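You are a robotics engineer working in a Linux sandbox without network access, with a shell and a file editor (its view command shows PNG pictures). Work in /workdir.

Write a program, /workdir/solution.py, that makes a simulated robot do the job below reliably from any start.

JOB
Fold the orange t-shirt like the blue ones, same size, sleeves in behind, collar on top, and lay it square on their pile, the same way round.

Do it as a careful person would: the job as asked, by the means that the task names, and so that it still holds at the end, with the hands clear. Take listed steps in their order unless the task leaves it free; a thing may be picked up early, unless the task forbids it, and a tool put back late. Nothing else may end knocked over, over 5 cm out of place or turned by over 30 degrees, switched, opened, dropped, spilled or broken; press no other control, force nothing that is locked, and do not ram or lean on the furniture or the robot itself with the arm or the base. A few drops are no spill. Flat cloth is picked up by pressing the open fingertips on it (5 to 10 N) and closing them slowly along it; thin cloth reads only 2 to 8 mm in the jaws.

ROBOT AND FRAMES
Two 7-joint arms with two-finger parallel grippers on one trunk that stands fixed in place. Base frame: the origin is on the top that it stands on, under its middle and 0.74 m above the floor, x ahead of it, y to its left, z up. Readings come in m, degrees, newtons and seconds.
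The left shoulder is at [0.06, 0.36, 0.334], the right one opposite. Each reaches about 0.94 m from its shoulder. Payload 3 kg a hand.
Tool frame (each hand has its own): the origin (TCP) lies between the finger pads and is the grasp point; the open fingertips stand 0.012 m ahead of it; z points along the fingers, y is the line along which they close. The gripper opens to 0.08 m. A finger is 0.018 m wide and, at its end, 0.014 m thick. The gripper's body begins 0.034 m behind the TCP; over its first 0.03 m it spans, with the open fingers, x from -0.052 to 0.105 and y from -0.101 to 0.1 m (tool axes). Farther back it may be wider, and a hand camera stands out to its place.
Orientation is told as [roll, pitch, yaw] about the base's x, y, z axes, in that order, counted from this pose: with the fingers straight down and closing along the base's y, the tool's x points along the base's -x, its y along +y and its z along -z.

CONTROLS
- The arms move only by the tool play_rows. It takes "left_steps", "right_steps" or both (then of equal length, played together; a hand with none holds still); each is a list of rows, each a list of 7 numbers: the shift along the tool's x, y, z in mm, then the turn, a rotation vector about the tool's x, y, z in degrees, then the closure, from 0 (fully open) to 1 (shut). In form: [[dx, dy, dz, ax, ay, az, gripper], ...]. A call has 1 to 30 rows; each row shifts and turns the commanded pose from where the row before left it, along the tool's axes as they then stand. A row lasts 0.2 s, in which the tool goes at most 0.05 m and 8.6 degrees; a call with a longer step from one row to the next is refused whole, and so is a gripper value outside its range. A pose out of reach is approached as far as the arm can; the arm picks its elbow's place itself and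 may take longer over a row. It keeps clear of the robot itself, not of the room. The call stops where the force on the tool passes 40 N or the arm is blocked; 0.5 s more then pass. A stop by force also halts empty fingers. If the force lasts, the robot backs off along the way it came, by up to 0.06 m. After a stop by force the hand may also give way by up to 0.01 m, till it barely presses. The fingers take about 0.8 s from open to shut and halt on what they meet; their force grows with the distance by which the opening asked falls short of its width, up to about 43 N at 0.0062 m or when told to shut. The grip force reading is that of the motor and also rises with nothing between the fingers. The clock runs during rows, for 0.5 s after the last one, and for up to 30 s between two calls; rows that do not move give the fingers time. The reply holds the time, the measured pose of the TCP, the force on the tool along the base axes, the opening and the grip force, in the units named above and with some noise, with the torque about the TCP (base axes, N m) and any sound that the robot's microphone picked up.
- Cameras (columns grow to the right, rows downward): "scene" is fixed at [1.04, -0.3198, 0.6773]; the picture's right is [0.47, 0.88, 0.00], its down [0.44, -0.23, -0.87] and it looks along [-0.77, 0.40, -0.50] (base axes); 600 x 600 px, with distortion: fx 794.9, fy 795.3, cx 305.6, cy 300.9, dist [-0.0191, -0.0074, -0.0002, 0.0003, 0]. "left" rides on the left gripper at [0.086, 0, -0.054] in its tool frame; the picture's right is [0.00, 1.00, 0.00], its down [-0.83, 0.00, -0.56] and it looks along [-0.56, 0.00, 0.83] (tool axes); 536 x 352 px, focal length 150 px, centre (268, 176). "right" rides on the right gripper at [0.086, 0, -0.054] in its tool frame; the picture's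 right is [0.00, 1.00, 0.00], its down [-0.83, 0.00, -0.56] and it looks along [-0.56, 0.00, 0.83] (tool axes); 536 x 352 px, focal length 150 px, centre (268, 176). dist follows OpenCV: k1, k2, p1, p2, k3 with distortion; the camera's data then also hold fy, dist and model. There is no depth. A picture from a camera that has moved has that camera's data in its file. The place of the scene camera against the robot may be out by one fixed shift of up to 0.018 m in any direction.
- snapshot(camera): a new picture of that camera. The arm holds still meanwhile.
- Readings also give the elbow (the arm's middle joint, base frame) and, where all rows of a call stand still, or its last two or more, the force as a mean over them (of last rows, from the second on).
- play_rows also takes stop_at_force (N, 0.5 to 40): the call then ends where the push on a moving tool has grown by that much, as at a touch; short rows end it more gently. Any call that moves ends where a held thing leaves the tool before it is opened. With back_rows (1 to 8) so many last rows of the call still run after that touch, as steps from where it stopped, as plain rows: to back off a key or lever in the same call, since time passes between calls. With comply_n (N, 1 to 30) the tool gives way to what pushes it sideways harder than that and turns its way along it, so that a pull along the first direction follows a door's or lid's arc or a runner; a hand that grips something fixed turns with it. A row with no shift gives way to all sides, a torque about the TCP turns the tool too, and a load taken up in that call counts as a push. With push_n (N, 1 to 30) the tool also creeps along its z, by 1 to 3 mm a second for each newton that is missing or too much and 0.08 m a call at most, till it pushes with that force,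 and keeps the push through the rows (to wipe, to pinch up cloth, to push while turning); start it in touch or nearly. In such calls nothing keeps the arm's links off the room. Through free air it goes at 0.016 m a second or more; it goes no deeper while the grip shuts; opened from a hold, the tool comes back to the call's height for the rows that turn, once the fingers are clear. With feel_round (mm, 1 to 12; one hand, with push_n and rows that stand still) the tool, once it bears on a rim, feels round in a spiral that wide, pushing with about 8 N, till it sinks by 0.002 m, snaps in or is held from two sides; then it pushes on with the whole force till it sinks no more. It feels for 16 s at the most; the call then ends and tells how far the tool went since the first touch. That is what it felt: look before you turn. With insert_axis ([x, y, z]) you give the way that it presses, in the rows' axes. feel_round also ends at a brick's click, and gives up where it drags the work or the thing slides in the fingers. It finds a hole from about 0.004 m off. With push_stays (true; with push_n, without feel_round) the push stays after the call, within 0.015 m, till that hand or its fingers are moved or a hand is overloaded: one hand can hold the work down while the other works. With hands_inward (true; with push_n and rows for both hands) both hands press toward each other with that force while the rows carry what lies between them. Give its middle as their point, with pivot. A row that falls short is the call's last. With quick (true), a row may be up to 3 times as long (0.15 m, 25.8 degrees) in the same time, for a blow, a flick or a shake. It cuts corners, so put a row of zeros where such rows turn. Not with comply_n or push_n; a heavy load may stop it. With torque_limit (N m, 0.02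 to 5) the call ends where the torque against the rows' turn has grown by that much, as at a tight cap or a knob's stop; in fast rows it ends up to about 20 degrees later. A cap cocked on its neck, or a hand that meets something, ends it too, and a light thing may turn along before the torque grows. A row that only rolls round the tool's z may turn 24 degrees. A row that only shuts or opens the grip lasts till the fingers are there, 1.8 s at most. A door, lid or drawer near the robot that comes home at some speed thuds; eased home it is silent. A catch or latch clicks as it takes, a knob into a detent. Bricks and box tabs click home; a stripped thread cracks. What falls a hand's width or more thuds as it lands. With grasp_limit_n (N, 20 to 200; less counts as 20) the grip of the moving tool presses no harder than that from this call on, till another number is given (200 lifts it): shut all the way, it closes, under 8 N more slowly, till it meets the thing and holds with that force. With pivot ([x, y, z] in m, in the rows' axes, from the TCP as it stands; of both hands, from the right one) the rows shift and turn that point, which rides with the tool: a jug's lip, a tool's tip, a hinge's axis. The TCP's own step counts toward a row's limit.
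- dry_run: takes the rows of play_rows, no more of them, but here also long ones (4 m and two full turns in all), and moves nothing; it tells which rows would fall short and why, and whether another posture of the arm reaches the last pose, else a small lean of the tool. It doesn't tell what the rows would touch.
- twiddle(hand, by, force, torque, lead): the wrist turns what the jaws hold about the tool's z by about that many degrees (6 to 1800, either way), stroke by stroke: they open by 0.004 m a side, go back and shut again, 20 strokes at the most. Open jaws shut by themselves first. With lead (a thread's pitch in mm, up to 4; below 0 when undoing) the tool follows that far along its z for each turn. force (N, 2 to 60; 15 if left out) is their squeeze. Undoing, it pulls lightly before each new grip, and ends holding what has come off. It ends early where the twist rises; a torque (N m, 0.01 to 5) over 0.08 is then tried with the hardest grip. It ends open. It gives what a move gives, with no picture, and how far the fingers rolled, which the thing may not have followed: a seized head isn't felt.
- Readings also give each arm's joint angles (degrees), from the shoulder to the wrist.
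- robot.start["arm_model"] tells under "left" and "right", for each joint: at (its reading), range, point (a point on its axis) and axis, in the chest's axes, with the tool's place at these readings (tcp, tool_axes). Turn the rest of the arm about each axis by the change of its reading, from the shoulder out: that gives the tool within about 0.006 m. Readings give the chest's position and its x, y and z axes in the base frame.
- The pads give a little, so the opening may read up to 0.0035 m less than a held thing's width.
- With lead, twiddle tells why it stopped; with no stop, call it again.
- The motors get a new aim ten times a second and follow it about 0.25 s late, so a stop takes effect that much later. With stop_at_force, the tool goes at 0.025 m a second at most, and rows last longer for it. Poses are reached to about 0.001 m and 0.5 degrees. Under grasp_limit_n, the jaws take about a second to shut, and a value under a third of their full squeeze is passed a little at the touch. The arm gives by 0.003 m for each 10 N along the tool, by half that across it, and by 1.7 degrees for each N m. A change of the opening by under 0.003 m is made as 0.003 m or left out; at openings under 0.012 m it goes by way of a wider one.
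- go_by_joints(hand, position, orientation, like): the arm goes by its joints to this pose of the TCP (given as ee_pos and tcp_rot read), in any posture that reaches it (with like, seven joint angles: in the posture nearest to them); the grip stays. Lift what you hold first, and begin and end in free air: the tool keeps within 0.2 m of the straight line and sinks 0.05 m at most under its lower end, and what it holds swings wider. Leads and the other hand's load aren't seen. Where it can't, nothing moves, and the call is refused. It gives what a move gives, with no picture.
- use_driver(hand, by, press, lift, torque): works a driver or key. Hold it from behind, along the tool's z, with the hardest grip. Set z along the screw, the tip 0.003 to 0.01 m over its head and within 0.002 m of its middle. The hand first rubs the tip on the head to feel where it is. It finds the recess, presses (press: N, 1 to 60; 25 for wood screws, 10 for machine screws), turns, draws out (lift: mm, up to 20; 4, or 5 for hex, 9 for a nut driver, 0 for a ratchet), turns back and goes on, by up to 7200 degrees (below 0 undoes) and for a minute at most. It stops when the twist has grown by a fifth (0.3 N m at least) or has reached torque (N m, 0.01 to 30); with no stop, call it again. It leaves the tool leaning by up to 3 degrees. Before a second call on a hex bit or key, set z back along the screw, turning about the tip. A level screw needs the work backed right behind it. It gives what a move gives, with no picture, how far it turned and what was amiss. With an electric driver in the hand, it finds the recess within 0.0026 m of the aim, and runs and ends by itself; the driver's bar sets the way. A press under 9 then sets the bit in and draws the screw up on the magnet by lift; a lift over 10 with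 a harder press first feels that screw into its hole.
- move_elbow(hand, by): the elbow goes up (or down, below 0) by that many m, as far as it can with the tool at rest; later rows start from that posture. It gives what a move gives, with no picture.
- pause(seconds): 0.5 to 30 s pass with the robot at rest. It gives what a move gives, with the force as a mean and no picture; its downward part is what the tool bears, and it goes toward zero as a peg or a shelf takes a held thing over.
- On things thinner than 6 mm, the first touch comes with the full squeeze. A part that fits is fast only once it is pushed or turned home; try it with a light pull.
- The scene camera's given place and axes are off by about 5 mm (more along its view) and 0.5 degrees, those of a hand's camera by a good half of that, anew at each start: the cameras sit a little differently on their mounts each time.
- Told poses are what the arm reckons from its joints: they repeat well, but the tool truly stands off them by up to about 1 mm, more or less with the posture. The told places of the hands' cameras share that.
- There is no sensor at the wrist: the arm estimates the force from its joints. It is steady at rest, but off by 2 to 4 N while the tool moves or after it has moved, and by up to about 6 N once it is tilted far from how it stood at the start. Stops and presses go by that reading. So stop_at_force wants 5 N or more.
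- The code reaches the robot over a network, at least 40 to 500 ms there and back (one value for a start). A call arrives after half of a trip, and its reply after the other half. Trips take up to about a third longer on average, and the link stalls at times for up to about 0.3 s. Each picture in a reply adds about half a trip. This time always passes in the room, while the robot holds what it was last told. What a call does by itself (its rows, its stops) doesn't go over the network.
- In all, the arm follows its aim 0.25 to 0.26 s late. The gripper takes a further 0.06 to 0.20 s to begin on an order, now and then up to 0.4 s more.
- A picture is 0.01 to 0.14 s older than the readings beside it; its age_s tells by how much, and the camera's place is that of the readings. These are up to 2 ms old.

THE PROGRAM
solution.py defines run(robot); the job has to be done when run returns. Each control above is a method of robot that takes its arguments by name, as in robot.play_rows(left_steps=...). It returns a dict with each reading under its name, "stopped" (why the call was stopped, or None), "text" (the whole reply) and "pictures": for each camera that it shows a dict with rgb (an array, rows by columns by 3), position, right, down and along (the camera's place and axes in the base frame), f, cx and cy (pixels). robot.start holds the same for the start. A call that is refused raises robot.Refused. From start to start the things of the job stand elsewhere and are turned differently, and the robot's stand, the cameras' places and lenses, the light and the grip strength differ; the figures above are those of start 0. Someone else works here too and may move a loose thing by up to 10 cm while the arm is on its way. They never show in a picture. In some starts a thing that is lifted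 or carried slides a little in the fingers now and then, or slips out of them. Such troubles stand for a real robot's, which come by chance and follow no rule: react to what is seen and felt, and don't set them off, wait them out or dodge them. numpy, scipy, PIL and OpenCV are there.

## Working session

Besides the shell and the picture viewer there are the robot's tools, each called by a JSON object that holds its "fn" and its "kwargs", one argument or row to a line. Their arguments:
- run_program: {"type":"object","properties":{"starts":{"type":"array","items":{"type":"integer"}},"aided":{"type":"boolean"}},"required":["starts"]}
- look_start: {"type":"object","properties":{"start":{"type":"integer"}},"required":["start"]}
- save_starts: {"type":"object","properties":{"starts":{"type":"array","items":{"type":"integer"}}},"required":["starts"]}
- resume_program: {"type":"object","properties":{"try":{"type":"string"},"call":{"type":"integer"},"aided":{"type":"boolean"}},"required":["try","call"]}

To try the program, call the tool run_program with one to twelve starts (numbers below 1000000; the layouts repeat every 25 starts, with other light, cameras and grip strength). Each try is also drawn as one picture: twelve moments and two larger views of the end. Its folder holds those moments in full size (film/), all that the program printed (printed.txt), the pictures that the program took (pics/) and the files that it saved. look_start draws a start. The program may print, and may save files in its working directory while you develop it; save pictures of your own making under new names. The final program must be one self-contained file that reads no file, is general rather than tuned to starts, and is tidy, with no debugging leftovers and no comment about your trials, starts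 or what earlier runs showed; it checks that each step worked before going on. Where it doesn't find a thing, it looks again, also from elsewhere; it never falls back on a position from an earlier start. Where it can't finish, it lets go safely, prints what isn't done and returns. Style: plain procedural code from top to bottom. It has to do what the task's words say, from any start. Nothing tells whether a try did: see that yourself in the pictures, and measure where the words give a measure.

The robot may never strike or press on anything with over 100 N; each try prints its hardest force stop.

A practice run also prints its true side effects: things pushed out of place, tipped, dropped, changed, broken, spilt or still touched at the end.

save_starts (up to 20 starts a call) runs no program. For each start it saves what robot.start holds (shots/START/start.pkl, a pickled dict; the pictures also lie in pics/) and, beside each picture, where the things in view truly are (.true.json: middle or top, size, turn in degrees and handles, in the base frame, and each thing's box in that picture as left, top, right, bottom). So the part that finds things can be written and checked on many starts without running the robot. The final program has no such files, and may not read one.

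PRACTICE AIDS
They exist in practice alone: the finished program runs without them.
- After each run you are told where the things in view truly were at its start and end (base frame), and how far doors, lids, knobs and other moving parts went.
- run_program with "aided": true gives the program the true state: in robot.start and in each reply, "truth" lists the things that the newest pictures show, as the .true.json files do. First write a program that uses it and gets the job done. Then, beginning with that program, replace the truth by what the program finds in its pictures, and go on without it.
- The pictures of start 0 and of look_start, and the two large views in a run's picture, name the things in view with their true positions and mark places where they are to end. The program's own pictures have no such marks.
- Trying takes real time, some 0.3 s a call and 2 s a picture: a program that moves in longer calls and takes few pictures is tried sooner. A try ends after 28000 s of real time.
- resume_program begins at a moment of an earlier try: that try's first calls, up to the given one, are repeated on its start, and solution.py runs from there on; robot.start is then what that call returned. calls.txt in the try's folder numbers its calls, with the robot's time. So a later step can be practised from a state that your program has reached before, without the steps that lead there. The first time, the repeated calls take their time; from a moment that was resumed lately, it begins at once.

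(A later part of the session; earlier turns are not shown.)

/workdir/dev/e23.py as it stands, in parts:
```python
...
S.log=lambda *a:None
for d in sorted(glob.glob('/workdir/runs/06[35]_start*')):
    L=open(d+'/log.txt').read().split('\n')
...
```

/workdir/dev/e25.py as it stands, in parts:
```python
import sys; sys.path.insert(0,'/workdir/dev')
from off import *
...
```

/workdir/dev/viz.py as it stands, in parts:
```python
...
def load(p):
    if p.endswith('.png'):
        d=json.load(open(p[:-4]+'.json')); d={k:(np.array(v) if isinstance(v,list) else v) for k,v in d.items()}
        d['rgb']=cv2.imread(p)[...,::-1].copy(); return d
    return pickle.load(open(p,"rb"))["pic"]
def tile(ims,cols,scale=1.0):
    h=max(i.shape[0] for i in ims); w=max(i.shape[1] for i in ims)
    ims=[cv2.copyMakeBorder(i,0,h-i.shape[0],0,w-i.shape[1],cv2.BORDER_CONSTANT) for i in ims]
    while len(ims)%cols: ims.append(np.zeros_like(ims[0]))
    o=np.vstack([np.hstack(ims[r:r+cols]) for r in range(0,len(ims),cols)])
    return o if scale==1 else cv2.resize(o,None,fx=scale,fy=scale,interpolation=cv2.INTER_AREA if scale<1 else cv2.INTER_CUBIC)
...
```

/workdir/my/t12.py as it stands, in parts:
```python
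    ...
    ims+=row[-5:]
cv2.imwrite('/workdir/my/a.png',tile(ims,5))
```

```bash
cd /workdir && for d in runs/06[358]_start*; do echo "== $d L$(( ${d##*start} % 25 ))"; awk '/STEP fold_far_side/{p=1} /STEP move_out/{p=0} p' $d/log.txt | grep "^side 1\|^sleeve 1\|^more left\|^edges" | cut -c1-170; grep "^END" $d/log.txt | cut -c1-150; done
```

```text
== runs/063_start50 L0
sleeve 1 0.201 [0.264, 0.181]
sleeve 1 0.201 [0.264, 0.181]
side 1 {'l': 0.093, 'r': 0.067} {'l': [0.331, 0.154, 0.014, -114.442, 0.0, 0.0, 0.5], 'r': [0.474, -0.03, 0.014, 135.558, 0.0, 0.0, 0.5]}
more left -0.015 [0.247, 0.028]
edges [[0.076, 0.082, 0.082, 0.083, 0.081], [0.079, 0.087, 0.089, 0.096, 0.085]]
END proud [0.017, 0.014, -0.011, 0.005] box [0.009, -0.0] -0.783 0.216 0.19 out 0.012 print [-0.032, 0.002]
== runs/063_start51 L1
sleeve 1 0.175 [0.304, 0.155]
sleeve 1 0.175 [0.304, 0.155]
side 1 {'l': 0.094, 'r': 0.067} {'l': [0.252, 0.187, 0.016, -41.111, 15.069, -13.15, 0.5], 'r': [0.458, -0.001, 0.014, 138.889, 0.0, 0.0, 0.5]}
more left 0.02 [0.304, 0.058]
edges [[0.073, 0.078, 0.08, 0.074, 0.067], [0.07, 0.076, 0.097, 0.102, 0.098]]
END proud [0.01, 0.011, -0.003, 0.009] box [0.004, -0.0] -0.461 0.22 0.191 out 0.008 print [-0.018, -0.038]
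== runs/063_start57 L7
sleeve 1 0.248 [0.291, 0.228]
sleeve 1 0.248 [0.291, 0.228]
side 1 {'l': 0.102, 'r': 0.083} {'l': [0.355, 0.23, 0.015, -46.643, 6.865, -7.271, 0.5], 'r': [0.477, -0.014, 0.014, 133.357, 0.0, 0.0, 0.5]}
more left -0.019 [0.291, 0.0]
edges [[0.059, 0.058, 0.053, 0.053, 0.048], [0.097, 0.105, 0.115, 0.121, 0.118]]
END proud [0.009, 0.008, -0.002, -0.005] box [0.002, 0.006] -2.264 0.22 0.172 out 0.011 print [-0.031, -0.001]
== runs/063_start58 L8
sleeve 1 0.228 [0.296, 0.208]
sleeve 1 0.228 [0.296, 0.208]
side 1 {'l': 0.084, 'r': 0.07} {'l': [0.328, 0.211, 0.057, -46.78, 6.848, -7.287, 0.5], 'r': [0.471, -0.029, 0.014, 133.22, 0.0, 0.0, 0.5]}
more left 0.0 [0.296, -0.016]
edges [[0.072, 0.089, 0.094, 0.097, 0.101], [0.081, 0.083, 0.089, 0.091, 0.088]]
END proud [0.016, 0.018, -0.004, 0.011] box [0.005, 0.001] -4.858 0.228 0.2 out 0.009 print [-0.027, -0.008]
== runs/063_start61 L11
sleeve 1 0.243 [0.307, 0.223]
sleeve 1 0.243 [0.307, 0.223]
side 1 {'l': 0.101, 'r': 0.085} {'l': [0.286, 0.191, 0.016, -89.389, 0.213, -19.999, 0.5], 'r': [0.461, -0.023, 0.014, 135.611, 0.0, 0.0, 0.5]}
more left -0.01 [0.301, 0.048]
edges [[0.053, 0.061, 0.067, 0.069, 0.072], [0.093, 0.097, 0.097, 0.1, 0.096]]
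END proud [0.016, -0.005, -0.0, 0.001] box [0.003, -0.004] 1.893 0.225 0.17 out 0.01 print [-0.028, -0.002]
== runs/063_start67 L17
sleeve 1 0.245 [0.304, 0.225]
sleeve 1 0.245 [0.304, 0.225]
side 1 {'l': 0.095, 'r': 0.082} {'l': [0.361, 0.234, 0.014, -49.781, 0.0, 0.0, 0.5], 'r': [0.481, -0.028, 0.014, 130.219, 0.0, 0.0, 0.5]}
more left -0.014 [0.304, -0.01]
edges [[0.053, 0.063, 0.074, 0.083, 0.092], [0.096, 0.092, 0.087, 0.086, 0.085]]
END proud [-0.001, -0.006, 0.004, -0.004] box [-0.005, -0.001] -0.227 0.215 0.165 out 0.007 print [-0.035, 0.004]
== runs/063_start68 L18
sleeve 1 0.248 [0.324, 0.228]
side 1 {'r': 0.074} {'r': [0.466, -0.028, 0.014, 132.816, 0.0, 0.0, 0.5]}
sleeve 1 0.213 [0.293, 0.193]
side 1 {'r': 0.092} {'r': [0.301, 0.216, 0.014, 132.816, 0.0, 0.0, 0.5]}
edges [[0.068, 0.078, 0.085, 0.09, 0.084], [0.09, 0.101, 0.103, 0.097, 0.095]]
END proud [0.006, 0.001, -0.002, 0.014] box [-0.0, -0.009] 3.205 0.219 0.193 out 0.009 print [-0.04, -0.002]
== runs/063_start71 L21
sleeve 1 0.229 [0.315, 0.209]
side 1 {'r': 0.077} {'r': [0.455, -0.026, 0.014, 136.271, 0.0, 0.0, 0.5]}
sleeve 1 0.216 [0.306, 0.196]
side 1 {'r': 0.098} {'r': [0.294, 0.21, 0.014, 156.271, 0.0, 0.0, 0.5]}
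edges [[0.059, 0.072, 0.078, 0.079, 0.083], [0.09, 0.093, 0.096, 0.101, 0.099]]
sleeve 1 0.246 [0.315, 0.226]
side 1 {'r': 0.078} {'r': [0.456, -0.021, 0.014, 135.069, 0.0, 0.0, 0.5]}
sleeve 1 0.22 [0.296, 0.2]
side 1 {'r': 0.1} {'r': [0.294, 0.218, 0.014, 135.069, 0.0, 0.0, 0.5]}
edges [[0.063, 0.07, 0.074, 0.077, 0.074], [0.092, 0.1, 0.097, 0.104, 0.102]]
END proud [0.014, 0.017, 0.0, 0.011] box [0.002, 0.0] -0.873 0.225 0.202 out 0.012 print [-0.03, 0.019]
END proud [0.01, 0.01, -0.002, -0.002] box [0.003, 0.006] -1.233 0.222 0.187 out 0.007 print [-0.024, 0.006]
== runs/063_start72 L22
sleeve 1 0.242 [0.305, 0.222]
side 1 {'r': 0.076} {'r': [0.463, -0.023, 0.014, 135.443, 0.0, 0.0, 0.5]}
sleeve 1 0.219 [0.294, 0.199]
side 1 {'r': 0.104} {'r': [0.297, 0.191, 0.014, 155.443, 0.0, 0.0, 0.5]}
edges [[0.068, 0.075, 0.079, 0.081, 0.073], [0.08, 0.105, 0.119, 0.121, 0.104]]
END proud [0.016, 0.026, -0.003, 0.016] box [0.004, 0.004] 2.975 0.229 0.218 out 0.01 print [-0.029, 0.016]
== runs/063_start74 L24
sleeve 1 0.201 [0.305, 0.181]
sleeve 1 0.201 [0.305, 0.181]
side 1 {'l': 0.101, 'r': 0.086} {'l': [0.307, 0.208, 0.015, -46.513, 6.882, -7.255, 0.5], 'r': [0.474, -0.02, 0.014, 133.487, 0.0, 0.0, 0.5]}
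more left 0.005 [0.305, 0.044]
edges [[0.046, 0.059, 0.067, 0.078, 0.084], [0.103, 0.104, 0.102, 0.102, 0.102]]
END proud [0.014, -0.002, -0.002, 0.015] box [0.003, -0.006] 1.946 0.223 0.184 out 0.009 print [-0.031, 0.005]
== runs/065_start75 L0
sleeve 1 0.172 [0.292, 0.152]
sleeve 1 0.172 [0.292, 0.152]
side 1 {'l': 0.084, 'r': 0.056} {'l': [0.258, 0.163, 0.016, -87.448, 0.89, -19.98, 0.5], 'r': [0.466, -0.014, 0.014, 137.552, 0.0, 0.0, 0.5]}
more left 0.107 [0.3, 0.071] -0.032
more left 0.024 [0.3, -0.036] -0.092
more left 0.0 [0.3, -0.06] -0.114
edges [[0.091, 0.117, 0.145, 0.171, 0.11], [0.061, 0.045, 0.02, -0.015, -0.034]]
END proud [0.004, 0.012, 0.009, 0.019] box [-0.008, -0.002] -2.211 0.223 0.193 out 0.016 print [-0.037, -0.001]
== runs/065_start76 L1
== runs/065_start77 L2
sleeve 1 0.232 [0.301, 0.212]
sleeve 1 0.232 [0.301, 0.212]
side 1 {'l': 0.079, 'r': 0.072} {'l': [0.338, 0.235, 0.015, -66.638, 3.965, -9.18, 0.5], 'r': [0.476, -0.011, 0.014, 133.362, 0.0, 0.0, 0.5]}
more left -0.017 [0.301, -0.014] 0.002
edges [[0.056, 0.068, 0.074, 0.08, 0.076], [0.086, 0.089, 0.091, 0.089, 0.091]]
END proud [0.019, -0.005, 0.006, 0.006] box [0.004, -0.007] 1.335 0.238 0.173 out 0.006 print [-0.025, 0.004]
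== runs/065_start78 L3
sleeve 1 0.252 [0.276, 0.232]
sleeve 1 0.252 [0.276, 0.232]
side 1 {'l': 0.087, 'r': 0.066} {'l': [0.366, 0.223, 0.014, -46.622, 0.0, 0.0, 0.5], 'r': [0.473, -0.018, 0.014, 133.378, 0.0, 0.0, 0.5]}
more left -0.009 [0.276, -0.018] 0.002
edges [[0.053, 0.059, 0.063, 0.068, 0.069], [0.094, 0.097, 0.103, 0.102, 0.096]]
END proud [0.012, -0.004, 0.002, 0.002] box [-0.001, -0.003] 0.754 0.224 0.177 out 0.012 print [-0.032, -0.005]
== runs/065_start79 L4
sleeve 1 0.255 [0.3, 0.235]
sleeve 1 0.255 [0.3, 0.235]
side 1 {'l': 0.084, 'r': 0.068} {'l': [0.363, 0.236, 0.014, -45.802, 0.0, 0.0, 0.5], 'r': [0.486, -0.012, 0.014, 134.198, 0.0, 0.0, 0.5]}
more left -0.002 [0.286, -0.026] 0.005
edges [[0.06, 0.067, 0.073, 0.075, 0.076], [0.086, 0.088, 0.094, 0.097, 0.096]]
END proud [0.012, 0.023, 0.0, 0.004] box [0.001, -0.003] 1.658 0.228 0.181 out 0.029 print [-0.03, -0.006]
== runs/065_start80 L5
sleeve 1 0.237 [0.305, 0.217]
sleeve 1 0.237 [0.305, 0.217]
side 1 {'l': 0.074, 'r': 0.056} {'l': [0.346, 0.234, 0.015, -45.271, 7.038, -7.104, 0.5], 'r': [0.493, -0.012, 0.014, 134.729, 0.0, 0.0, 0.5]}
more left -0.016 [0.305, -0.029] 0.008
edges [[0.073, 0.078, 0.078, 0.081, 0.08], [0.076, 0.083, 0.082, 0.085, 0.089]]
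END proud [0.004, -0.007, 0.01, 0.012] box [-0.008, -0.006] 3.004 0.224 0.17 out 0.01 print [-0.03, -0.009]
== runs/065_start81 L6
sleeve 1 0.192 [0.304, 0.172]
sleeve 1 0.192 [0.304, 0.172]
side 1 {'l': 0.077, 'r': 0.065} {'l': [0.308, 0.197, 0.015, -47.424, 6.766, -7.364, 0.5], 'r': [0.487, -0.012, 0.014, 132.576, 0.0, 0.0, 0.5]}
more left -0.004 [0.299, 0.036] 0.002
edges [[0.063, 0.072, 0.077, 0.083, 0.088], [0.09, 0.09, 0.089, 0.086, 0.082]]
END proud [0.015, -0.001, 0.001, -0.003] box [0.004, 0.0] 0.902 0.231 0.172 out 0.006 print [-0.026, -0.012]
== runs/065_start82 L7
sleeve 1 0.204 [0.327, 0.184]
sleeve 1 0.204 [0.327, 0.184]
side 1 {'l': 0.092, 'r': 0.059} {'l': [0.275, 0.217, 0.016, -39.445, 15.445, -12.707, 0.5], 'r': [0.481, -0.006, 0.014, 140.555, 0.0, 0.0, 0.5]}
more left -0.004 [0.327, 0.039] 0.015
edges [[0.07, 0.075, 0.064, 0.054, 0.042], [0.08, 0.09, 0.104, 0.121, 0.126]]
END proud [-0.0, 0.006, 0.007, 0.003] box [-0.005, -0.0] -0.027 0.218 0.183 out 0.007 print [-0.038, 0.022]
== runs/065_start83 L8
sleeve 1 0.231 [0.283, 0.211]
sleeve 1 0.231 [0.283, 0.211]
side 1 {'l': 0.088, 'r': 0.075} {'l': [0.33, 0.195, 0.057, -46.458, 6.889, -7.249, 0.5], 'r': [0.454, -0.041, 0.014, 133.542, 0.0, 0.0, 0.5]}
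more left 0.013 [0.283, 0.005] -0.01
more left 0.004 [0.283, -0.008] -0.008
edges [[0.062, 0.069, 0.077, 0.083, 0.085], [0.093, 0.098, 0.097, 0.098, 0.088]]
END proud [0.011, 0.002, 0.006, 0.007] box [-0.002, -0.003] -1.234 0.226 0.186 out 0.012 print [-0.032, 0.006]
== runs/065_start84 L9
sleeve 1 0.245 [0.314, 0.225]
sleeve 1 0.245 [0.314, 0.225]
side 1 {'l': 0.084, 'r': 0.067} {'l': [0.333, 0.251, 0.016, -65.626, 8.254, -18.217, 0.5], 'r': [0.48, -0.006, 0.014, 134.374, 0.0, 0.0, 0.5]}
more left -0.015 [0.314, -0.017] 0.001
edges [[0.061, 0.068, 0.072, 0.074, 0.073], [0.083, 0.088, 0.093, 0.095, 0.092]]
END proud [0.019, -0.003, 0.004, 0.003] box [0.005, -0.003] 1.314 0.24 0.176 out 0.005 print [-0.026, -0.007]
== runs/065_start85 L10
sleeve 1 0.25 [0.319, 0.23]
sleeve 1 0.25 [0.319, 0.23]
side 1 {'l': 0.095, 'r': 0.081} {'l': [0.344, 0.249, 0.015, -48.332, 6.648, -7.47, 0.5], 'r': [0.474, -0.024, 0.014, 131.668, 0.0, 0.0, 0.5]}
more left 0.028 [0.318, -0.001] -0.01
more left 0.001 [0.318, -0.028] -0.005
edges [[0.052, 0.061, 0.066, 0.07, 0.075], [0.1, 0.101, 0.1, 0.101, 0.098]]
END proud [0.001, -0.003, 0.001, -0.0] box [-0.003, -0.004] 0.375 0.222 0.178 out 0.006 print [-0.032, 0.001]
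== runs/065_start86 L11
sleeve 1 0.226 [0.304, 0.206]
sleeve 1 0.226 [0.304, 0.206]
side 1 {'l': 0.079, 'r': 0.063} {'l': [0.335, 0.174, 0.014, -117.356, 0.0, 0.0, 0.5], 'r': [0.468, -0.03, 0.014, 132.644, 0.0, 0.0, 0.5]}
more left 0.009 [0.266, 0.007] -0.011
more left -0.002 [0.266, -0.002] -0.009
edges [[0.071, 0.076, 0.077, 0.079, 0.079], [0.078, 0.087, 0.095, 0.092, 0.091]]
END proud [0.005, 0.019, 0.004, 0.011] box [-0.002, 0.002] -2.825 0.225 0.197 out 0.011 print [-0.031, -0.014]
== runs/068_start100 L0
sleeve 1 0.228 [0.297, 0.208]
side 1 {'l': 0.091, 'r': 0.072} {'l': [0.327, 0.21, 0.057, -67.766, 3.784, -9.256, 0.5], 'r': [0.467, -0.029, 0.014, 132.234, 0.0, 0.0, 0.5]}
more left 0.045 [0.297, 0.015] -0.024
more left -0.004 [0.297, -0.03] -0.015
edges [[0.063, 0.072, 0.08, 0.084, 0.085], [0.089, 0.094, 0.093, 0.092, 0.084]]
END proud [0.018, 0.001, 0.007, 0.011] box [-0.0, -0.008] 3.093 0.234 0.188 out 0.012 print [-0.022, -0.008]
== runs/068_start101 L1
sleeve 1 0.253 [0.313, 0.233]
side 1 {'l': 0.09, 'r': 0.075} {'l': [0.292, 0.207, 0.016, -26.793, 17.853, -9.015, 0.5], 'r': [0.475, -0.045, 0.014, 133.207, 0.0, 0.0, 0.5]}
more left -0.013 [0.336, 0.032] 0.002
more left -0.013 [0.336, 0.032] 0.002
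edges [[0.063, 0.068, 0.073, 0.077, 0.08], [0.089, 0.095, 0.1, 0.099, 0.1]]
END proud [0.007, 0.0, 0.003, 0.003] box [-0.002, -0.004] 1.977 0.218 0.178 out 0.009 print [-0.028, -0.001]
== runs/068_start103 L3
sleeve 1 0.246 [0.294, 0.226]
side 1 {'l': 0.091, 'r': 0.069} {'l': [0.343, 0.215, 0.015, -45.597, 6.997, -7.144, 0.5], 'r': [0.484, -0.014, 0.014, 134.403, 0.0, 0.0, 0.5]}
more left -0.016 [0.285, 0.012] 0.009
edges [[0.059, 0.064, 0.065, 0.068, 0.068], [0.087, 0.095, 0.101, 0.105, 0.103]]
END proud [0.015, 0.004, 0.013, 0.001] box [-0.001, 0.0] -1.565 0.236 0.177 out 0.009 print [-0.023, 0.004]
== runs/068_start121 L21
sleeve 1 0.231 [0.311, 0.211]
side 1 {'r': 0.076} {'r': [0.469, -0.01, 0.014, 138.179, 0.0, 0.0, 0.5]}
sleeve 1 0.205 [0.28, 0.185]
side 1 {'l': 0.1} {'l': [0.266, 0.157, 0.016, -111.821, -7.434, -18.567, 0.5]}
more left 0.045 [0.286, 0.1] -0.028
sleeve 1 0.161 [0.282, 0.141]
side 1 {'l': 0.101} {'l': [0.249, 0.133, 0.015, -61.821, 4.722, -8.815, 0.5]}
more left 0.042 [0.283, 0.071] -0.027
edges [[0.063, 0.067, 0.078, 0.079, 0.078], [0.105, 0.116, 0.111, 0.113, 0.063]]
== runs/068_start125 L0
sleeve 1 0.203 [0.256, 0.183]
side 1 {'l': 0.084, 'r': 0.073} {'l': [0.316, 0.16, 0.014, -118.432, 0.0, 0.0, 0.5], 'r': [0.467, -0.037, 0.014, 131.568, 0.0, 0.0, 0.5]}
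more left 0.045 [0.273, 0.039] -0.041
edges [[0.065, 0.077, 0.086, 0.095, 0.092], [0.099, 0.095, 0.086, 0.089, 0.071]]
END proud [-0.007, 0.013, 0.006, 0.01] box [-0.011, 0.011] 1.738 0.217 0.184 out 0.025 print [-0.035, -0.01]
== runs/068_start126 L1
sleeve 1 0.241 [0.302, 0.221]
side 1 {'l': 0.089, 'r': 0.075} {'l': [0.296, 0.231, 0.016, -46.778, 13.697, -14.574, 0.5], 'r': [0.45, -0.035, 0.014, 133.222, 0.0, 0.0, 0.5]}
more left -0.005 [0.328, 0.013] 0.004
edges [[0.058, 0.069, 0.082, 0.088, 0.1], [0.094, 0.087, 0.092, 0.085, 0.08]]
END proud [0.005, -0.002, 0.009, 0.005] box [-0.005, -0.004] 3.496 0.223 0.18 out 0.009 print [-0.028, 0.005]
== runs/068_start151 L1
sleeve 1 0.245 [0.302, 0.225]
side 1 {'l': 0.091, 'r': 0.065} {'l': [0.321, 0.164, 0.014, -25.744, 0.0, 0.0, 0.5], 'r': [0.466, -0.037, 0.014, 134.256, 0.0, 0.0, 0.5]}
more left 0.036 [0.271, 0.042] -0.01
more left -0.014 [0.271, 0.007] -0.004
edges [[0.072, 0.079, 0.079, 0.078, 0.073], [0.082, 0.083, 0.085, 0.091, 0.097]]
END proud [-0.007, -0.001, 0.014, 0.006] box [-0.012, -0.001] 0.834 0.223 0.181 out 0.006 print [-0.038, -0.005]
== runs/068_start91 L16
== runs/068_start93 L18
sleeve 1 0.253 [0.316, 0.233]
side 1 {'r': 0.075} {'r': [0.466, -0.023, 0.014, 135.536, 0.0, 0.0, 0.5]}
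sleeve 1 0.215 [0.281, 0.195]
side 1 {'l': 0.096} {'l': [0.288, 0.174, 0.016, -89.464, 0.187, -19.999, 0.5]}
more left 0.045 [0.292, 0.068] -0.016
more left -0.009 [0.292, 0.023] -0.013
edges [[0.058, 0.067, 0.078, 0.084, 0.082], [0.091, 0.099, 0.101, 0.096, 0.077]]
END proud [0.002, 0.004, 0.002, 0.017] box [-0.003, 0.003] -1.197 0.215 0.182 out 0.021 print [-0.034, -0.006]
== runs/068_start96 L21
sleeve 1 0.235 [0.307, 0.215]
side 1 {'r': 0.076} {'r': [0.471, -0.016, 0.014, 137.001, 0.0, 0.0, 0.5]}
sleeve 1 0.198 [0.28, 0.178]
side 1 {'l': 0.1} {'l': [0.263, 0.159, 0.016, -87.999, 0.698, -19.988, 0.5]}
more left 0.045 [0.297, 0.093] -0.043
sleeve 1 0.166 [0.285, 0.146]
side 1 {'l': 0.102} {'l': [0.268, 0.151, 0.016, -87.999, 0.698, -19.988, 0.5]}
more left 0.045 [0.288, 0.091] -0.044
edges [[0.058, 0.073, 0.078, 0.075, 0.072], [0.084, 0.093, 0.111, 0.113, 0.078]]
== runs/068_start97 L22
sleeve 1 0.25 [0.302, 0.23]
side 1 {'r': 0.072} {'r': [0.46, -0.017, 0.014, 135.996, 0.0, 0.0, 0.5]}
sleeve 1 0.231 [0.29, 0.211]
side 1 {'r': 0.101} {'r': [0.299, 0.204, 0.014, 155.996, 0.0, 0.0, 0.5]}
edges [[0.064, 0.069, 0.075, 0.079, 0.076], [0.084, 0.098, 0.106, 0.106, 0.104]]
END proud [0.008, 0.02, 0.001, 0.014] box [0.0, 0.004] -1.568 0.222 0.209 out 0.011 print [-0.024, 0.014]
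== runs/068_start98 L23
sleeve 1 0.249 [0.297, 0.229]
side 1 {'l': 0.103, 'r': 0.08} {'l': [0.344, 0.242, 0.015, -45.291, 7.035, -7.107, 0.5], 'r': [0.478, -0.004, 0.014, 134.709, 0.0, 0.0, 0.5]}
more left 0.029 [0.296, 0.018] -0.006
more left 0.002 [0.296, -0.011] -0.001
edges [[0.057, 0.062, 0.063, 0.064, 0.063], [0.105, 0.107, 0.105, 0.111, 0.109]]
END proud [0.013, -0.001, 0.009, 0.005] box [-0.0, -0.002] -0.031 0.235 0.187 out 0.008 print [-0.03, 0.002]
```

```bash
cd /workdir && ls runs/068_start125/v*raw_fold* runs/068_start96/v*raw_fold* runs/068_start121/v*raw_fold* runs/065_start75/v*raw_fold* runs/068_start97/v*raw_fold* runs/068_start100/v*raw_fold*; cat > dev/rf.py <<'E'
import sys,pickle
sys.path.insert(0,'/workdir/dev')
from viz import *
ims=[]
for f in sys.argv[1:]:
    D=pickle.load(open(glob.glob('/workdir/runs/'+f+'*')[0],'rb'));p=D['pic']
    im=cv2.resize(np.ascontiguousarray(p['rgb'][...,::-1]),None,fx=1.2,fy=1.2);cv2.putText(im,f,(4,14),0,0.5,(255,255,255),1);ims.append(im)
cv2.imwrite('/workdir/my/a.png',tile(ims,3))
E
python3 dev/rf.py 068_start125/v028 068_start96/v030 068_start96/v032 068_start121/v026 068_start97/v022 068_start97/v023 068_start100/v022 068_start100/v024 068_start93/v025
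```

```text
runs/065_start75/v016_left_raw_fold.pkl
runs/065_start75/v017_right_raw_fold.pkl
runs/065_start75/v018_left_raw_fold.pkl
runs/065_start75/v019_right_raw_fold.pkl
runs/065_start75/v022_left_raw_fold.pkl
runs/065_start75/v023_right_raw_fold.pkl
runs/065_start75/v024_left_raw_fold.pkl
runs/065_start75/v025_right_raw_fold.pkl
runs/065_start75/v026_left_raw_fold.pkl
runs/065_start75/v027_right_raw_fold.pkl
runs/068_start100/v016_left_raw_fold.pkl
runs/068_start100/v017_right_raw_fold.pkl
runs/068_start100/v018_left_raw_fold.pkl
runs/068_start100/v019_right_raw_fold.pkl
runs/068_start100/v022_left_raw_fold.pkl
runs/068_start100/v023_right_raw_fold.pkl
runs/068_start100/v024_left_raw_fold.pkl
runs/068_start100/v025_right_raw_fold.pkl
runs/068_start121/v017_left_raw_fold.pkl
runs/068_start121/v018_right_raw_fold.pkl
runs/068_start121/v019_left_raw_fold.pkl
runs/068_start121/v020_right_raw_fold.pkl
runs/068_start121/v023_right_raw_fold.pkl
runs/068_start121/v024_right_raw_fold.pkl
runs/068_start121/v026_left_raw_fold.pkl
runs/068_start121/v028_left_raw_fold.pkl
runs/068_start125/v021_left_raw_fold.pkl
runs/068_start125/v022_right_raw_fold.pkl
runs/068_start125/v023_left_raw_fold.pkl
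runs/068_start125/v024_right_raw_fold.pkl
runs/068_start125/v028_left_raw_fold.pkl
runs/068_start125/v029_right_raw_fold.pkl
runs/068_start96/v021_left_raw_fold.pkl
runs/068_start96/v022_right_raw_fold.pkl
runs/068_start96/v023_left_raw_fold.pkl
runs/068_start96/v024_right_raw_fold.pkl
runs/068_start96/v027_right_raw_fold.pkl
runs/068_start96/v028_right_raw_fold.pkl
runs/068_start96/v030_left_raw_fold.pkl
runs/068_start96/v032_left_raw_fold.pkl
runs/068_start97/v016_left_raw_fold.pkl
runs/068_start97/v017_right_raw_fold.pkl
runs/068_start97/v020_right_raw_fold.pkl
runs/068_start97/v022_right_raw_fold.pkl
runs/068_start97/v023_right_raw_fold.pkl
```

View /workdir/my/a.png

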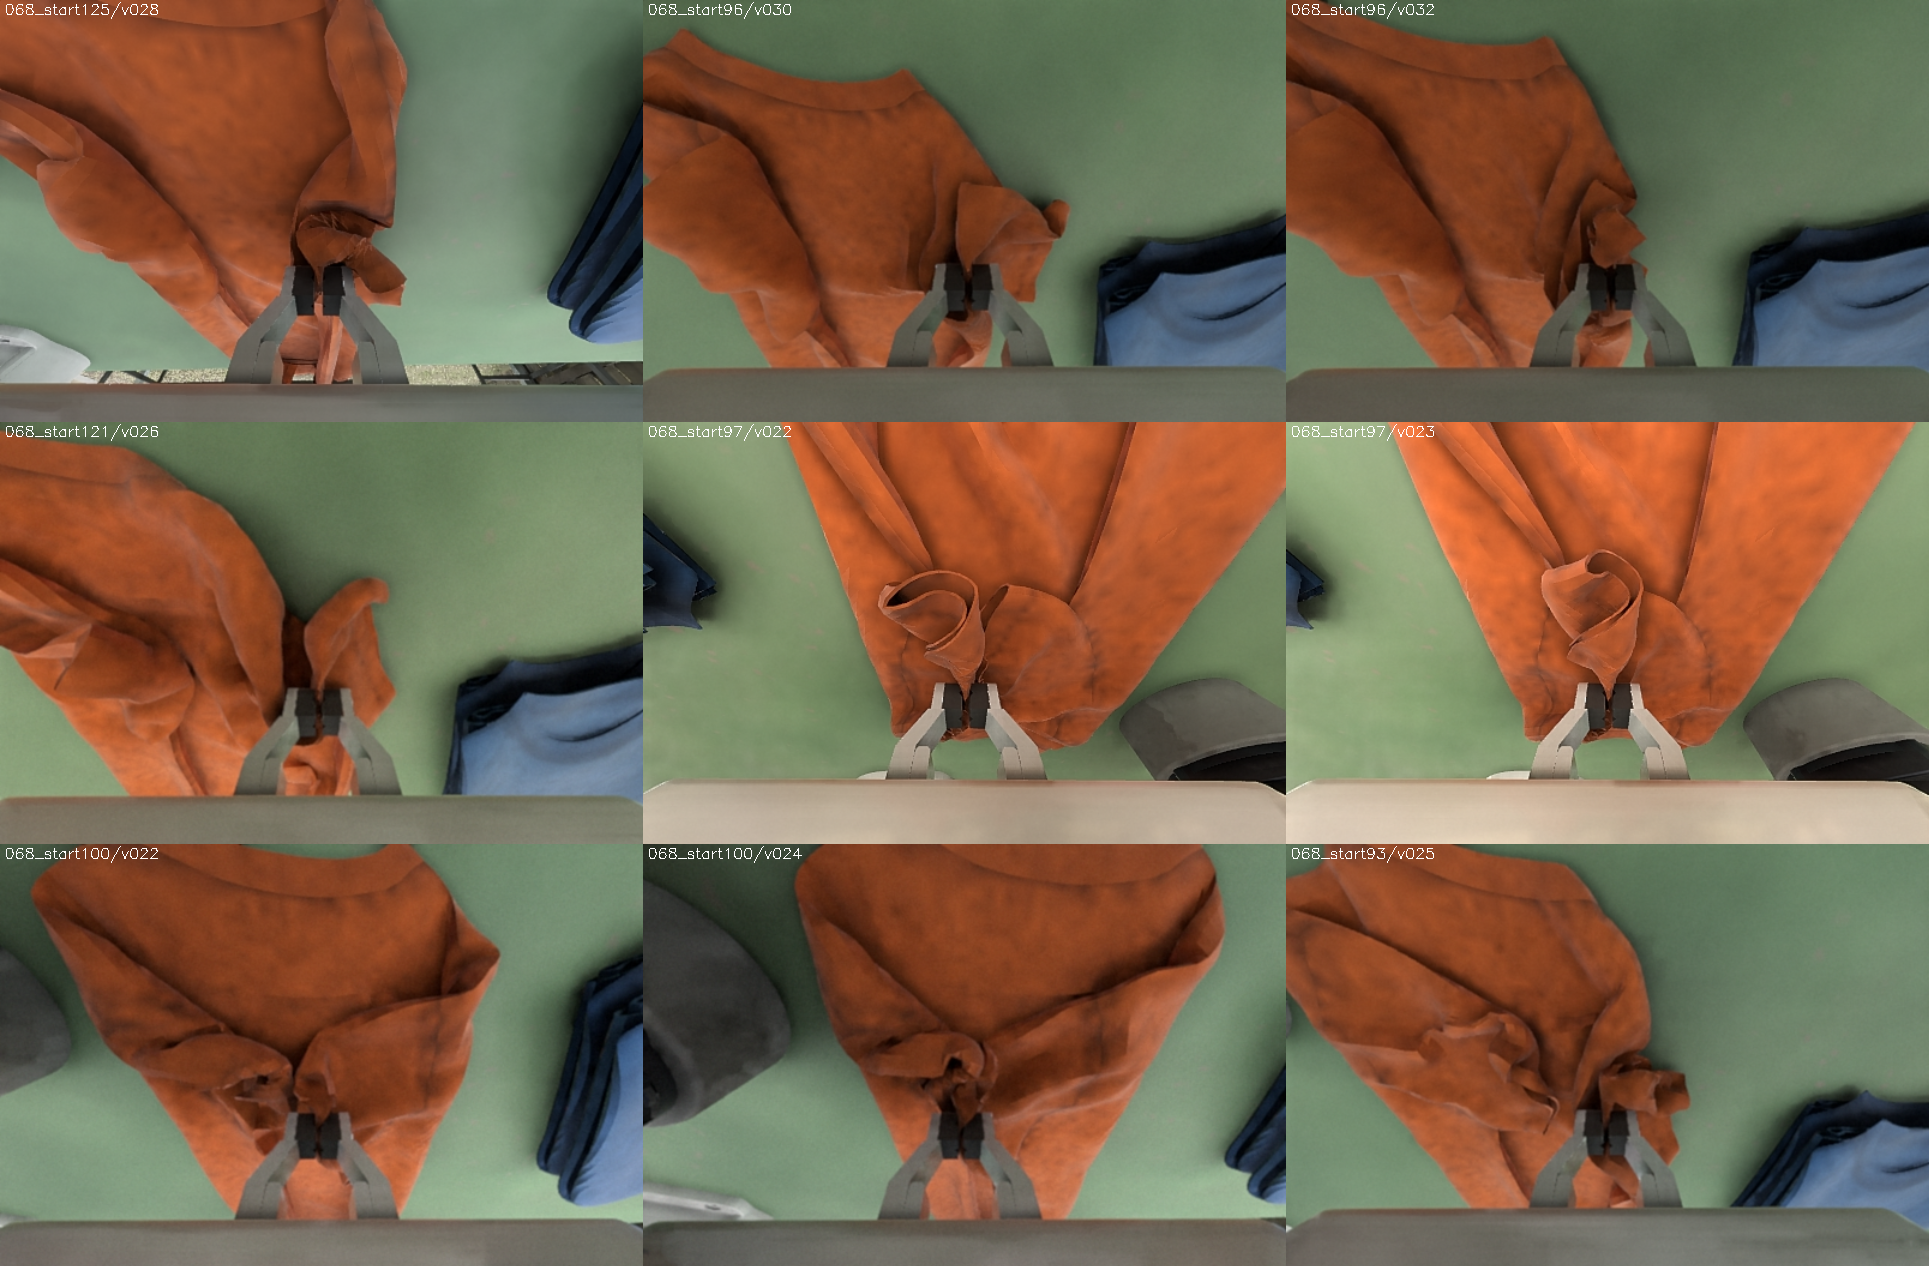

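```bash
cd /workdir && grep -v "^move t\|^dry\|^flat fit\|^pull\|^still" runs/068_start91/log.txt | cut -c1-250; echo; awk '/^RESULT None/{p=1} p' runs/068_start100/log.txt | grep -v "^dry" | cut -c1-330; H=0.3 FLOW=1 python3 dev/close.py 068 "_spread|scene" 330 6 91; cp my/a.png my/b.png; SEL=-9: H=0.3 FLOW=1 python3 dev/close.py 068 "." 400 5 100
```

```text
photo 1 left 
photo 2 right 
table [0.263, -0.273, 134.0] [0.274, -0.274, 135.0]
photo 3 left 
pile end -0.001 0.84037155
pile end 0.009 2.4515157
photo 4 left 
pile end -0.001 0.86300856
pile end 0.009 2.2868931
pile [0.576, 0.286, 170.96] 0.223 0.183
photo 5 right spread
shirt 0.035 None [0.401, 0.001, 99.815] 0.0
choices [0.268, 0.312, 0.034, 0.36, 0.298] [0.25, 0.312, 0.034, 0.424, 0.258] [0.243, 0.312, 0.034, 0.328, 0.276]
spots [0.312, 0.034] [0.36, 0.298] tips {'l': [0.359, 0.256, 0.015, -100.305, -1.789, -9.839, 0.312], 'r': [0.318, 0.054, 0.015, 79.695, -1.789, -9.839, 0.312]}
photo 6 left raw_hover
photo 7 right raw_hover
lane 0.275 tips 0.273
photo 10 right spread
shirt 0.054 None [0.49, 0.125, 244.911] 0.144
choices [1.509, 0.406, -0.19, 0.574, 0.046] [1.505, 0.406, -0.19, 0.572, 0.022] [0.341, 0.358, -0.192, 0.496, 0.12]
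spots [0.406, -0.19] [0.574, 0.046] hem {'l': [0.564, 0.029, 0.014, -125.446, 0.0, 0.0, 0.312], 'r': [0.395, -0.139, 0.014, 54.554, 0.0, 0.0, 0.312]}
photo 11 left raw_hover
photo 12 right raw_hover
lane 0.295 hem 0.305
ELBOW [-0.1101, 0.3861, 0.612] [3.5, -46.0, -10.8, 138.4, 2.4, 117.1, -136.6]
ELBOW [-0.0919, 0.3801, 0.623] [3.5, -42.4, -7.8, 138.7, 0.7, 117.2, -135.8]
photo 15 right spread
shirt 0.07 None [0.251, -0.11, 38.431] 0.347
choices [1.88, 0.354, -0.2, 0.574, 0.062] [1.842, 0.316, -0.208, 0.266, 0.066] [1.838, 0.354, -0.2, 0.572, 0.046]
spots [0.354, -0.2] [0.574, 0.062] hem {'l': [0.563, 0.044, 0.014, -130.02, 0.0, 0.0, 0.312], 'r': [0.358, -0.176, 0.014, 49.98, 0.0, 0.0, 0.312]}
photo 16 left raw_hover
photo 17 right raw_hover
lane 0.306 hem 0.351
ELBOW [-0.0729, 0.391, 0.6311] [8.1, -39.1, -8.7, 133.0, -2.5, 113.6, -132.7]
ELBOW [-0.127, 0.3489, 0.6021] [-6.3, -49.5, -6.4, 140.1, 1.3, 106.9, -144.7]
ELBOW [-0.1099, 0.3499, 0.613] [-5.5, -46.0, -4.2, 140.3, 0.1, 107.3, -142.9]
photo 20 right spread
shirt 0.071 None [0.253, -0.066, 28.427] 0.376
choices [1.856, 0.292, -0.186, 0.292, 0.096] [1.785, 0.554, 0.176, 0.292, 0.096] [1.73, 0.444, 0.192, 0.258, -0.036]
spots [0.292, -0.186] [0.292, 0.096] hem {'l': [0.298, 0.075, 0.014, -90.0, 0.0, 0.0, 0.312], 'r': [0.294, -0.165, 0.015, 90.0, 0.0, 10.0, 0.312]}
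photo 21 left raw_hover
photo 22 right raw_hover
lane 0.295 hem 0.307
ELBOW [-0.1031, 0.3329, 0.616] [-10.3, -44.9, -1.5, 138.0, 5.0, 117.6, -144.8]
photo 25 right spread
shirt 0.11 None [0.5, 0.166, 216.574] 0.975
choices [2.0, 0.42, 0.276, 0.576, 0.056] [1.915, 0.576, 0.056, 0.42, 0.276] [1.849, 0.12, 0.108, 0.42, 0.276]
spots [0.576, 0.056] [0.42, 0.276] hem {'l': [0.429, 0.256, 0.014, -14.66, 0.0, 0.0, 0.312], 'r': [0.562, 0.072, 0.014, 125.34, 0.0, 0.0, 0.312]}
photo 26 left raw_hover
photo 27 right raw_hover
lane 0.295 hem 0.247
ELBOW [-0.082, 0.393, 0.627] [8.1, -40.8, -8.5, 136.3, 4.2, 124.8, -130.2]
ELBOW [-0.097, 0.3959, 0.6178] [6.8, -43.7, -12.2, 138.3, 6.3, 124.0, -132.4]
ELBOW [-0.074, 0.394, 0.6301] [8.5, -39.4, -9.3, 140.2, 4.8, 120.7, -130.5]
RESULT the orange shirt could not be spread out 306.7

RESULT None 364.5
move t 366.7 ('l', [0.4705, 0.2806, 0.3234], [-90.0, 0.0, -14.0], [0.5, 1.0, -1.9], 0.08) elb 0.32/0.33 j [6, -20, 10, -69] [-4, 14, 0, -94] ap 0.597 []
move t 368.8 ('l', [0.7093, 0.4779, 0.3312], [-90.0, 0.0, 0.0], [-0.5, 0.6, -1.3], 0.08) elb 0.15/0.15 j [-7, 20, -4, -101] [-4, 14, 0, -94] ap 0.680 []
move t 373.4 ('r', [0.2765, 0.1384, 0.4189], [135.0, -14.0, 14.0], [-1.8, 0.5, 0.6], 0.08) elb 0.15/0.15 j [-7, 20, -4, -101] [30, 3, 44, -57] ap 0.187 []
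photo 36 right spread
move t 375.9 ('r', [0.4004, 0.2621, 0.1694], [90.0, 0.0, 0.0], [-1.0, 0.7, 2.0], 0.045) elb 0.15/0.15 j [-7, 20, -4, -101] [37, 43, 31, -15] ap 0.234 []
move t 376.8 ('r', [0.401, 0.2624, 0.145], [90.0, 0.0, 0.0], [0.1, -0.2, 0.9], 0.045) elb 0.15/0.15 j [-7, 20, -4, -101] [38, 45, 30, -15] ap 0.254 []
shake {'r': [0.396, 0.262, 0.056, 90.0, 0.0, 0.0, 0.438]}
move t 378.0 ('r', [0.4006, 0.2628, 0.0768], [90.0, 0.0, 0.0], [-1.8, -1.3, 0.9], 0.045) elb 0.15/0.15 j [-7, 20, -4, -101] [40, 51, 27, -14] ap 0.289 []
move t 379.0 ('r', [0.4006, 0.2627, 0.0679], [90.0, 0.0, 0.0], [-1.3, -0.7, 3.5], 0.045) elb 0.15/0.15 j [-7, 20, -4, -101] [40, 52, 27, -13] ap 0.292 []
move t 379.8 ('r', [0.4006, 0.2628, 0.0667], [90.0, 0.0, 0.0], [-1.4, -0.6, 2.5], 0.045) elb 0.15/0.15 j [-7, 20, -4, -101] [40, 52, 27, -13] ap 0.293 []
move t 380.6 ('r', [0.4006, 0.2632, 0.0656], [90.0, 0.0, 0.0], [-1.6, -0.9, 4.7], 0.045) elb 0.15/0.15 j [-7, 20, -4, -101] [40, 52, 27, -13] ap 0.294 []
move t 381.4 ('r', [0.401, 0.2633, 0.0648], [90.0, 0.0, 0.0], [-1.9, -0.8, 6.1], 0.045) elb 0.15/0.15 j [-7, 20, -4, -101] [40, 53, 27, -14] ap 0.294 []
move t 383.2 ('r', [0.4014, 0.2628, 0.0645], [90.0, 0.0, 0.0], [-1.4, -1.1, 7.0], 0.007) elb 0.15/0.15 j [-7, 20, -4, -101] [40, 52, 27, -13] ap 0.294 []
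move t 384.3 ('r', [0.4009, 0.262, 0.1192], [90.0, 0.0, 0.0], [0.1, -1.6, 0.2], 0.0068) elb 0.15/0.15 j [-7, 20, -4, -101] [39, 47, 28, -14] ap 0.272 []
move t 388.5 ('r', [0.291, 0.0955, 0.5594], [75.0, 0.0, 0.0], [-0.9, 1.0, 1.1], 0.0068) elb 0.15/0.15 j [-7, 20, -4, -101] [22, -8, 37, -16] ap 0.311 []
move t 394.2 ('r', [0.2282, -0.144, 0.2595], [75.0, 5.0, 6.0], [-0.9, -0.2, 1.3], 0.0068) elb 0.15/0.15 j [-7, 20, -4, -101] [29, -45, 25, -38] ap 0.489 []
move t 400.5 ('l', [0.38, -0.0159, 0.251], [-90.0, 0.0, -20.0], [1.7, 0.4, -0.8], 0.08) elb 0.11/0.14 j [-22, 28, 82, -11] [28, -45, 25, -38] ap 0.110 []
photo 38 left tip
tip left [0.226, -0.146] 0.0
move t 405.0 ('l', [0.7098, 0.4776, 0.331], [-90.0, 0.0, 0.0], [-1.2, 0.7, 0.3], 0.08) elb 0.32/0.15 j [-66, 52, 83, -72] [28, -45, 25, -38] ap 0.489 []
UNWIND left 408.2 [-13.5, 20.4, 4.2, 91.2, -1.5, 68.5, -99.2] None
move t 410.4 ('r', [0.2914, 0.0948, 0.3989], [75.0, 0.0, 0.0], [0.0, -0.7, 0.6], 0.0068) elb 0.16/0.15 j [-14, 20, 4, -99] [21, -12, 40, -18] ap 0.282 []
move t 415.8 ('r', [0.228, -0.145, 0.1395], [75.0, 11.0, 14.0], [-0.4, -0.6, 0.3], 0.0067) elb 0.16/0.15 j [-14, 20, 4, -99] [21, -18, 35, -33] ap 0.474 []
move t 420.0 ('l', [0.3923, -0.0016, 0.2523], [-90.0, 0.0, -20.0], [0.5, 1.5, 0.5], 0.08) elb 0.15/0.14 j [19, 5, 33, -30] [21, -18, 35, -33] ap 0.141 ['left hand out of reach, approached as far as the arm can: row 14 (row 14: the arm would meet the other arm; short by 0.02 m and 1.0 degrees)']
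ABORT
photo 41 left tip
tip left [0.32, -0.03] 0.136
move t 423.7 ('l', [0.7144, 0.475, 0.3321], [-90.0, 0.0, 0.0], [0.3, 0.0, -0.1], 0.08) elb 0.15/0.15 j [-12, 21, 2, -99] [21, -18, 35, -33] ap 0.474 []
move t 424.5 ('l', [0.7142, 0.4748, 0.3325], [-90.0, 0.0, 0.0], [-0.4, 0.7, -0.5], 0.08) elb 0.15/0.15 j [-12, 20, 2, -99] [21, -18, 35, -33] ap 0.474 []
move t 431.1 ('r', [0.3472, -0.0614, 0.0697], [75.0, 0.0, 0.0], [-0.7, 0.5, 2.1], 0.0067) elb 0.15/0.15 j [-12, 20, 3, -99] [19, 14, 23, -14] ap 0.488 []
move t 432.3 ('r', [0.3472, -0.0615, 0.0697], [75.0, 0.0, 0.0], [-0.5, 0.4, 1.7], 0.0395) elb 0.15/0.15 j [-12, 20, 3, -99] [18, 14, 24, -14] ap 0.488 []
RESULT shake lost 432.3
move t 434.1 ('r', [0.3475, -0.0614, 0.1198], [75.0, 0.0, 0.0], [-0.3, 2.0, 0.2], 0.0395) elb 0.15/0.15 j [-12, 20, 3, -99] [14, 3, 32, -25] ap 0.477 []
move t 436.8 ('r', [0.2762, 0.1385, 0.4189], [135.0, -14.0, 14.0], [-2.6, 0.4, 2.0], 0.0796) elb 0.15/0.15 j [-12, 20, 3, -99] [29, 3, 46, -57] ap 0.187 []
photo 43 right spread
```

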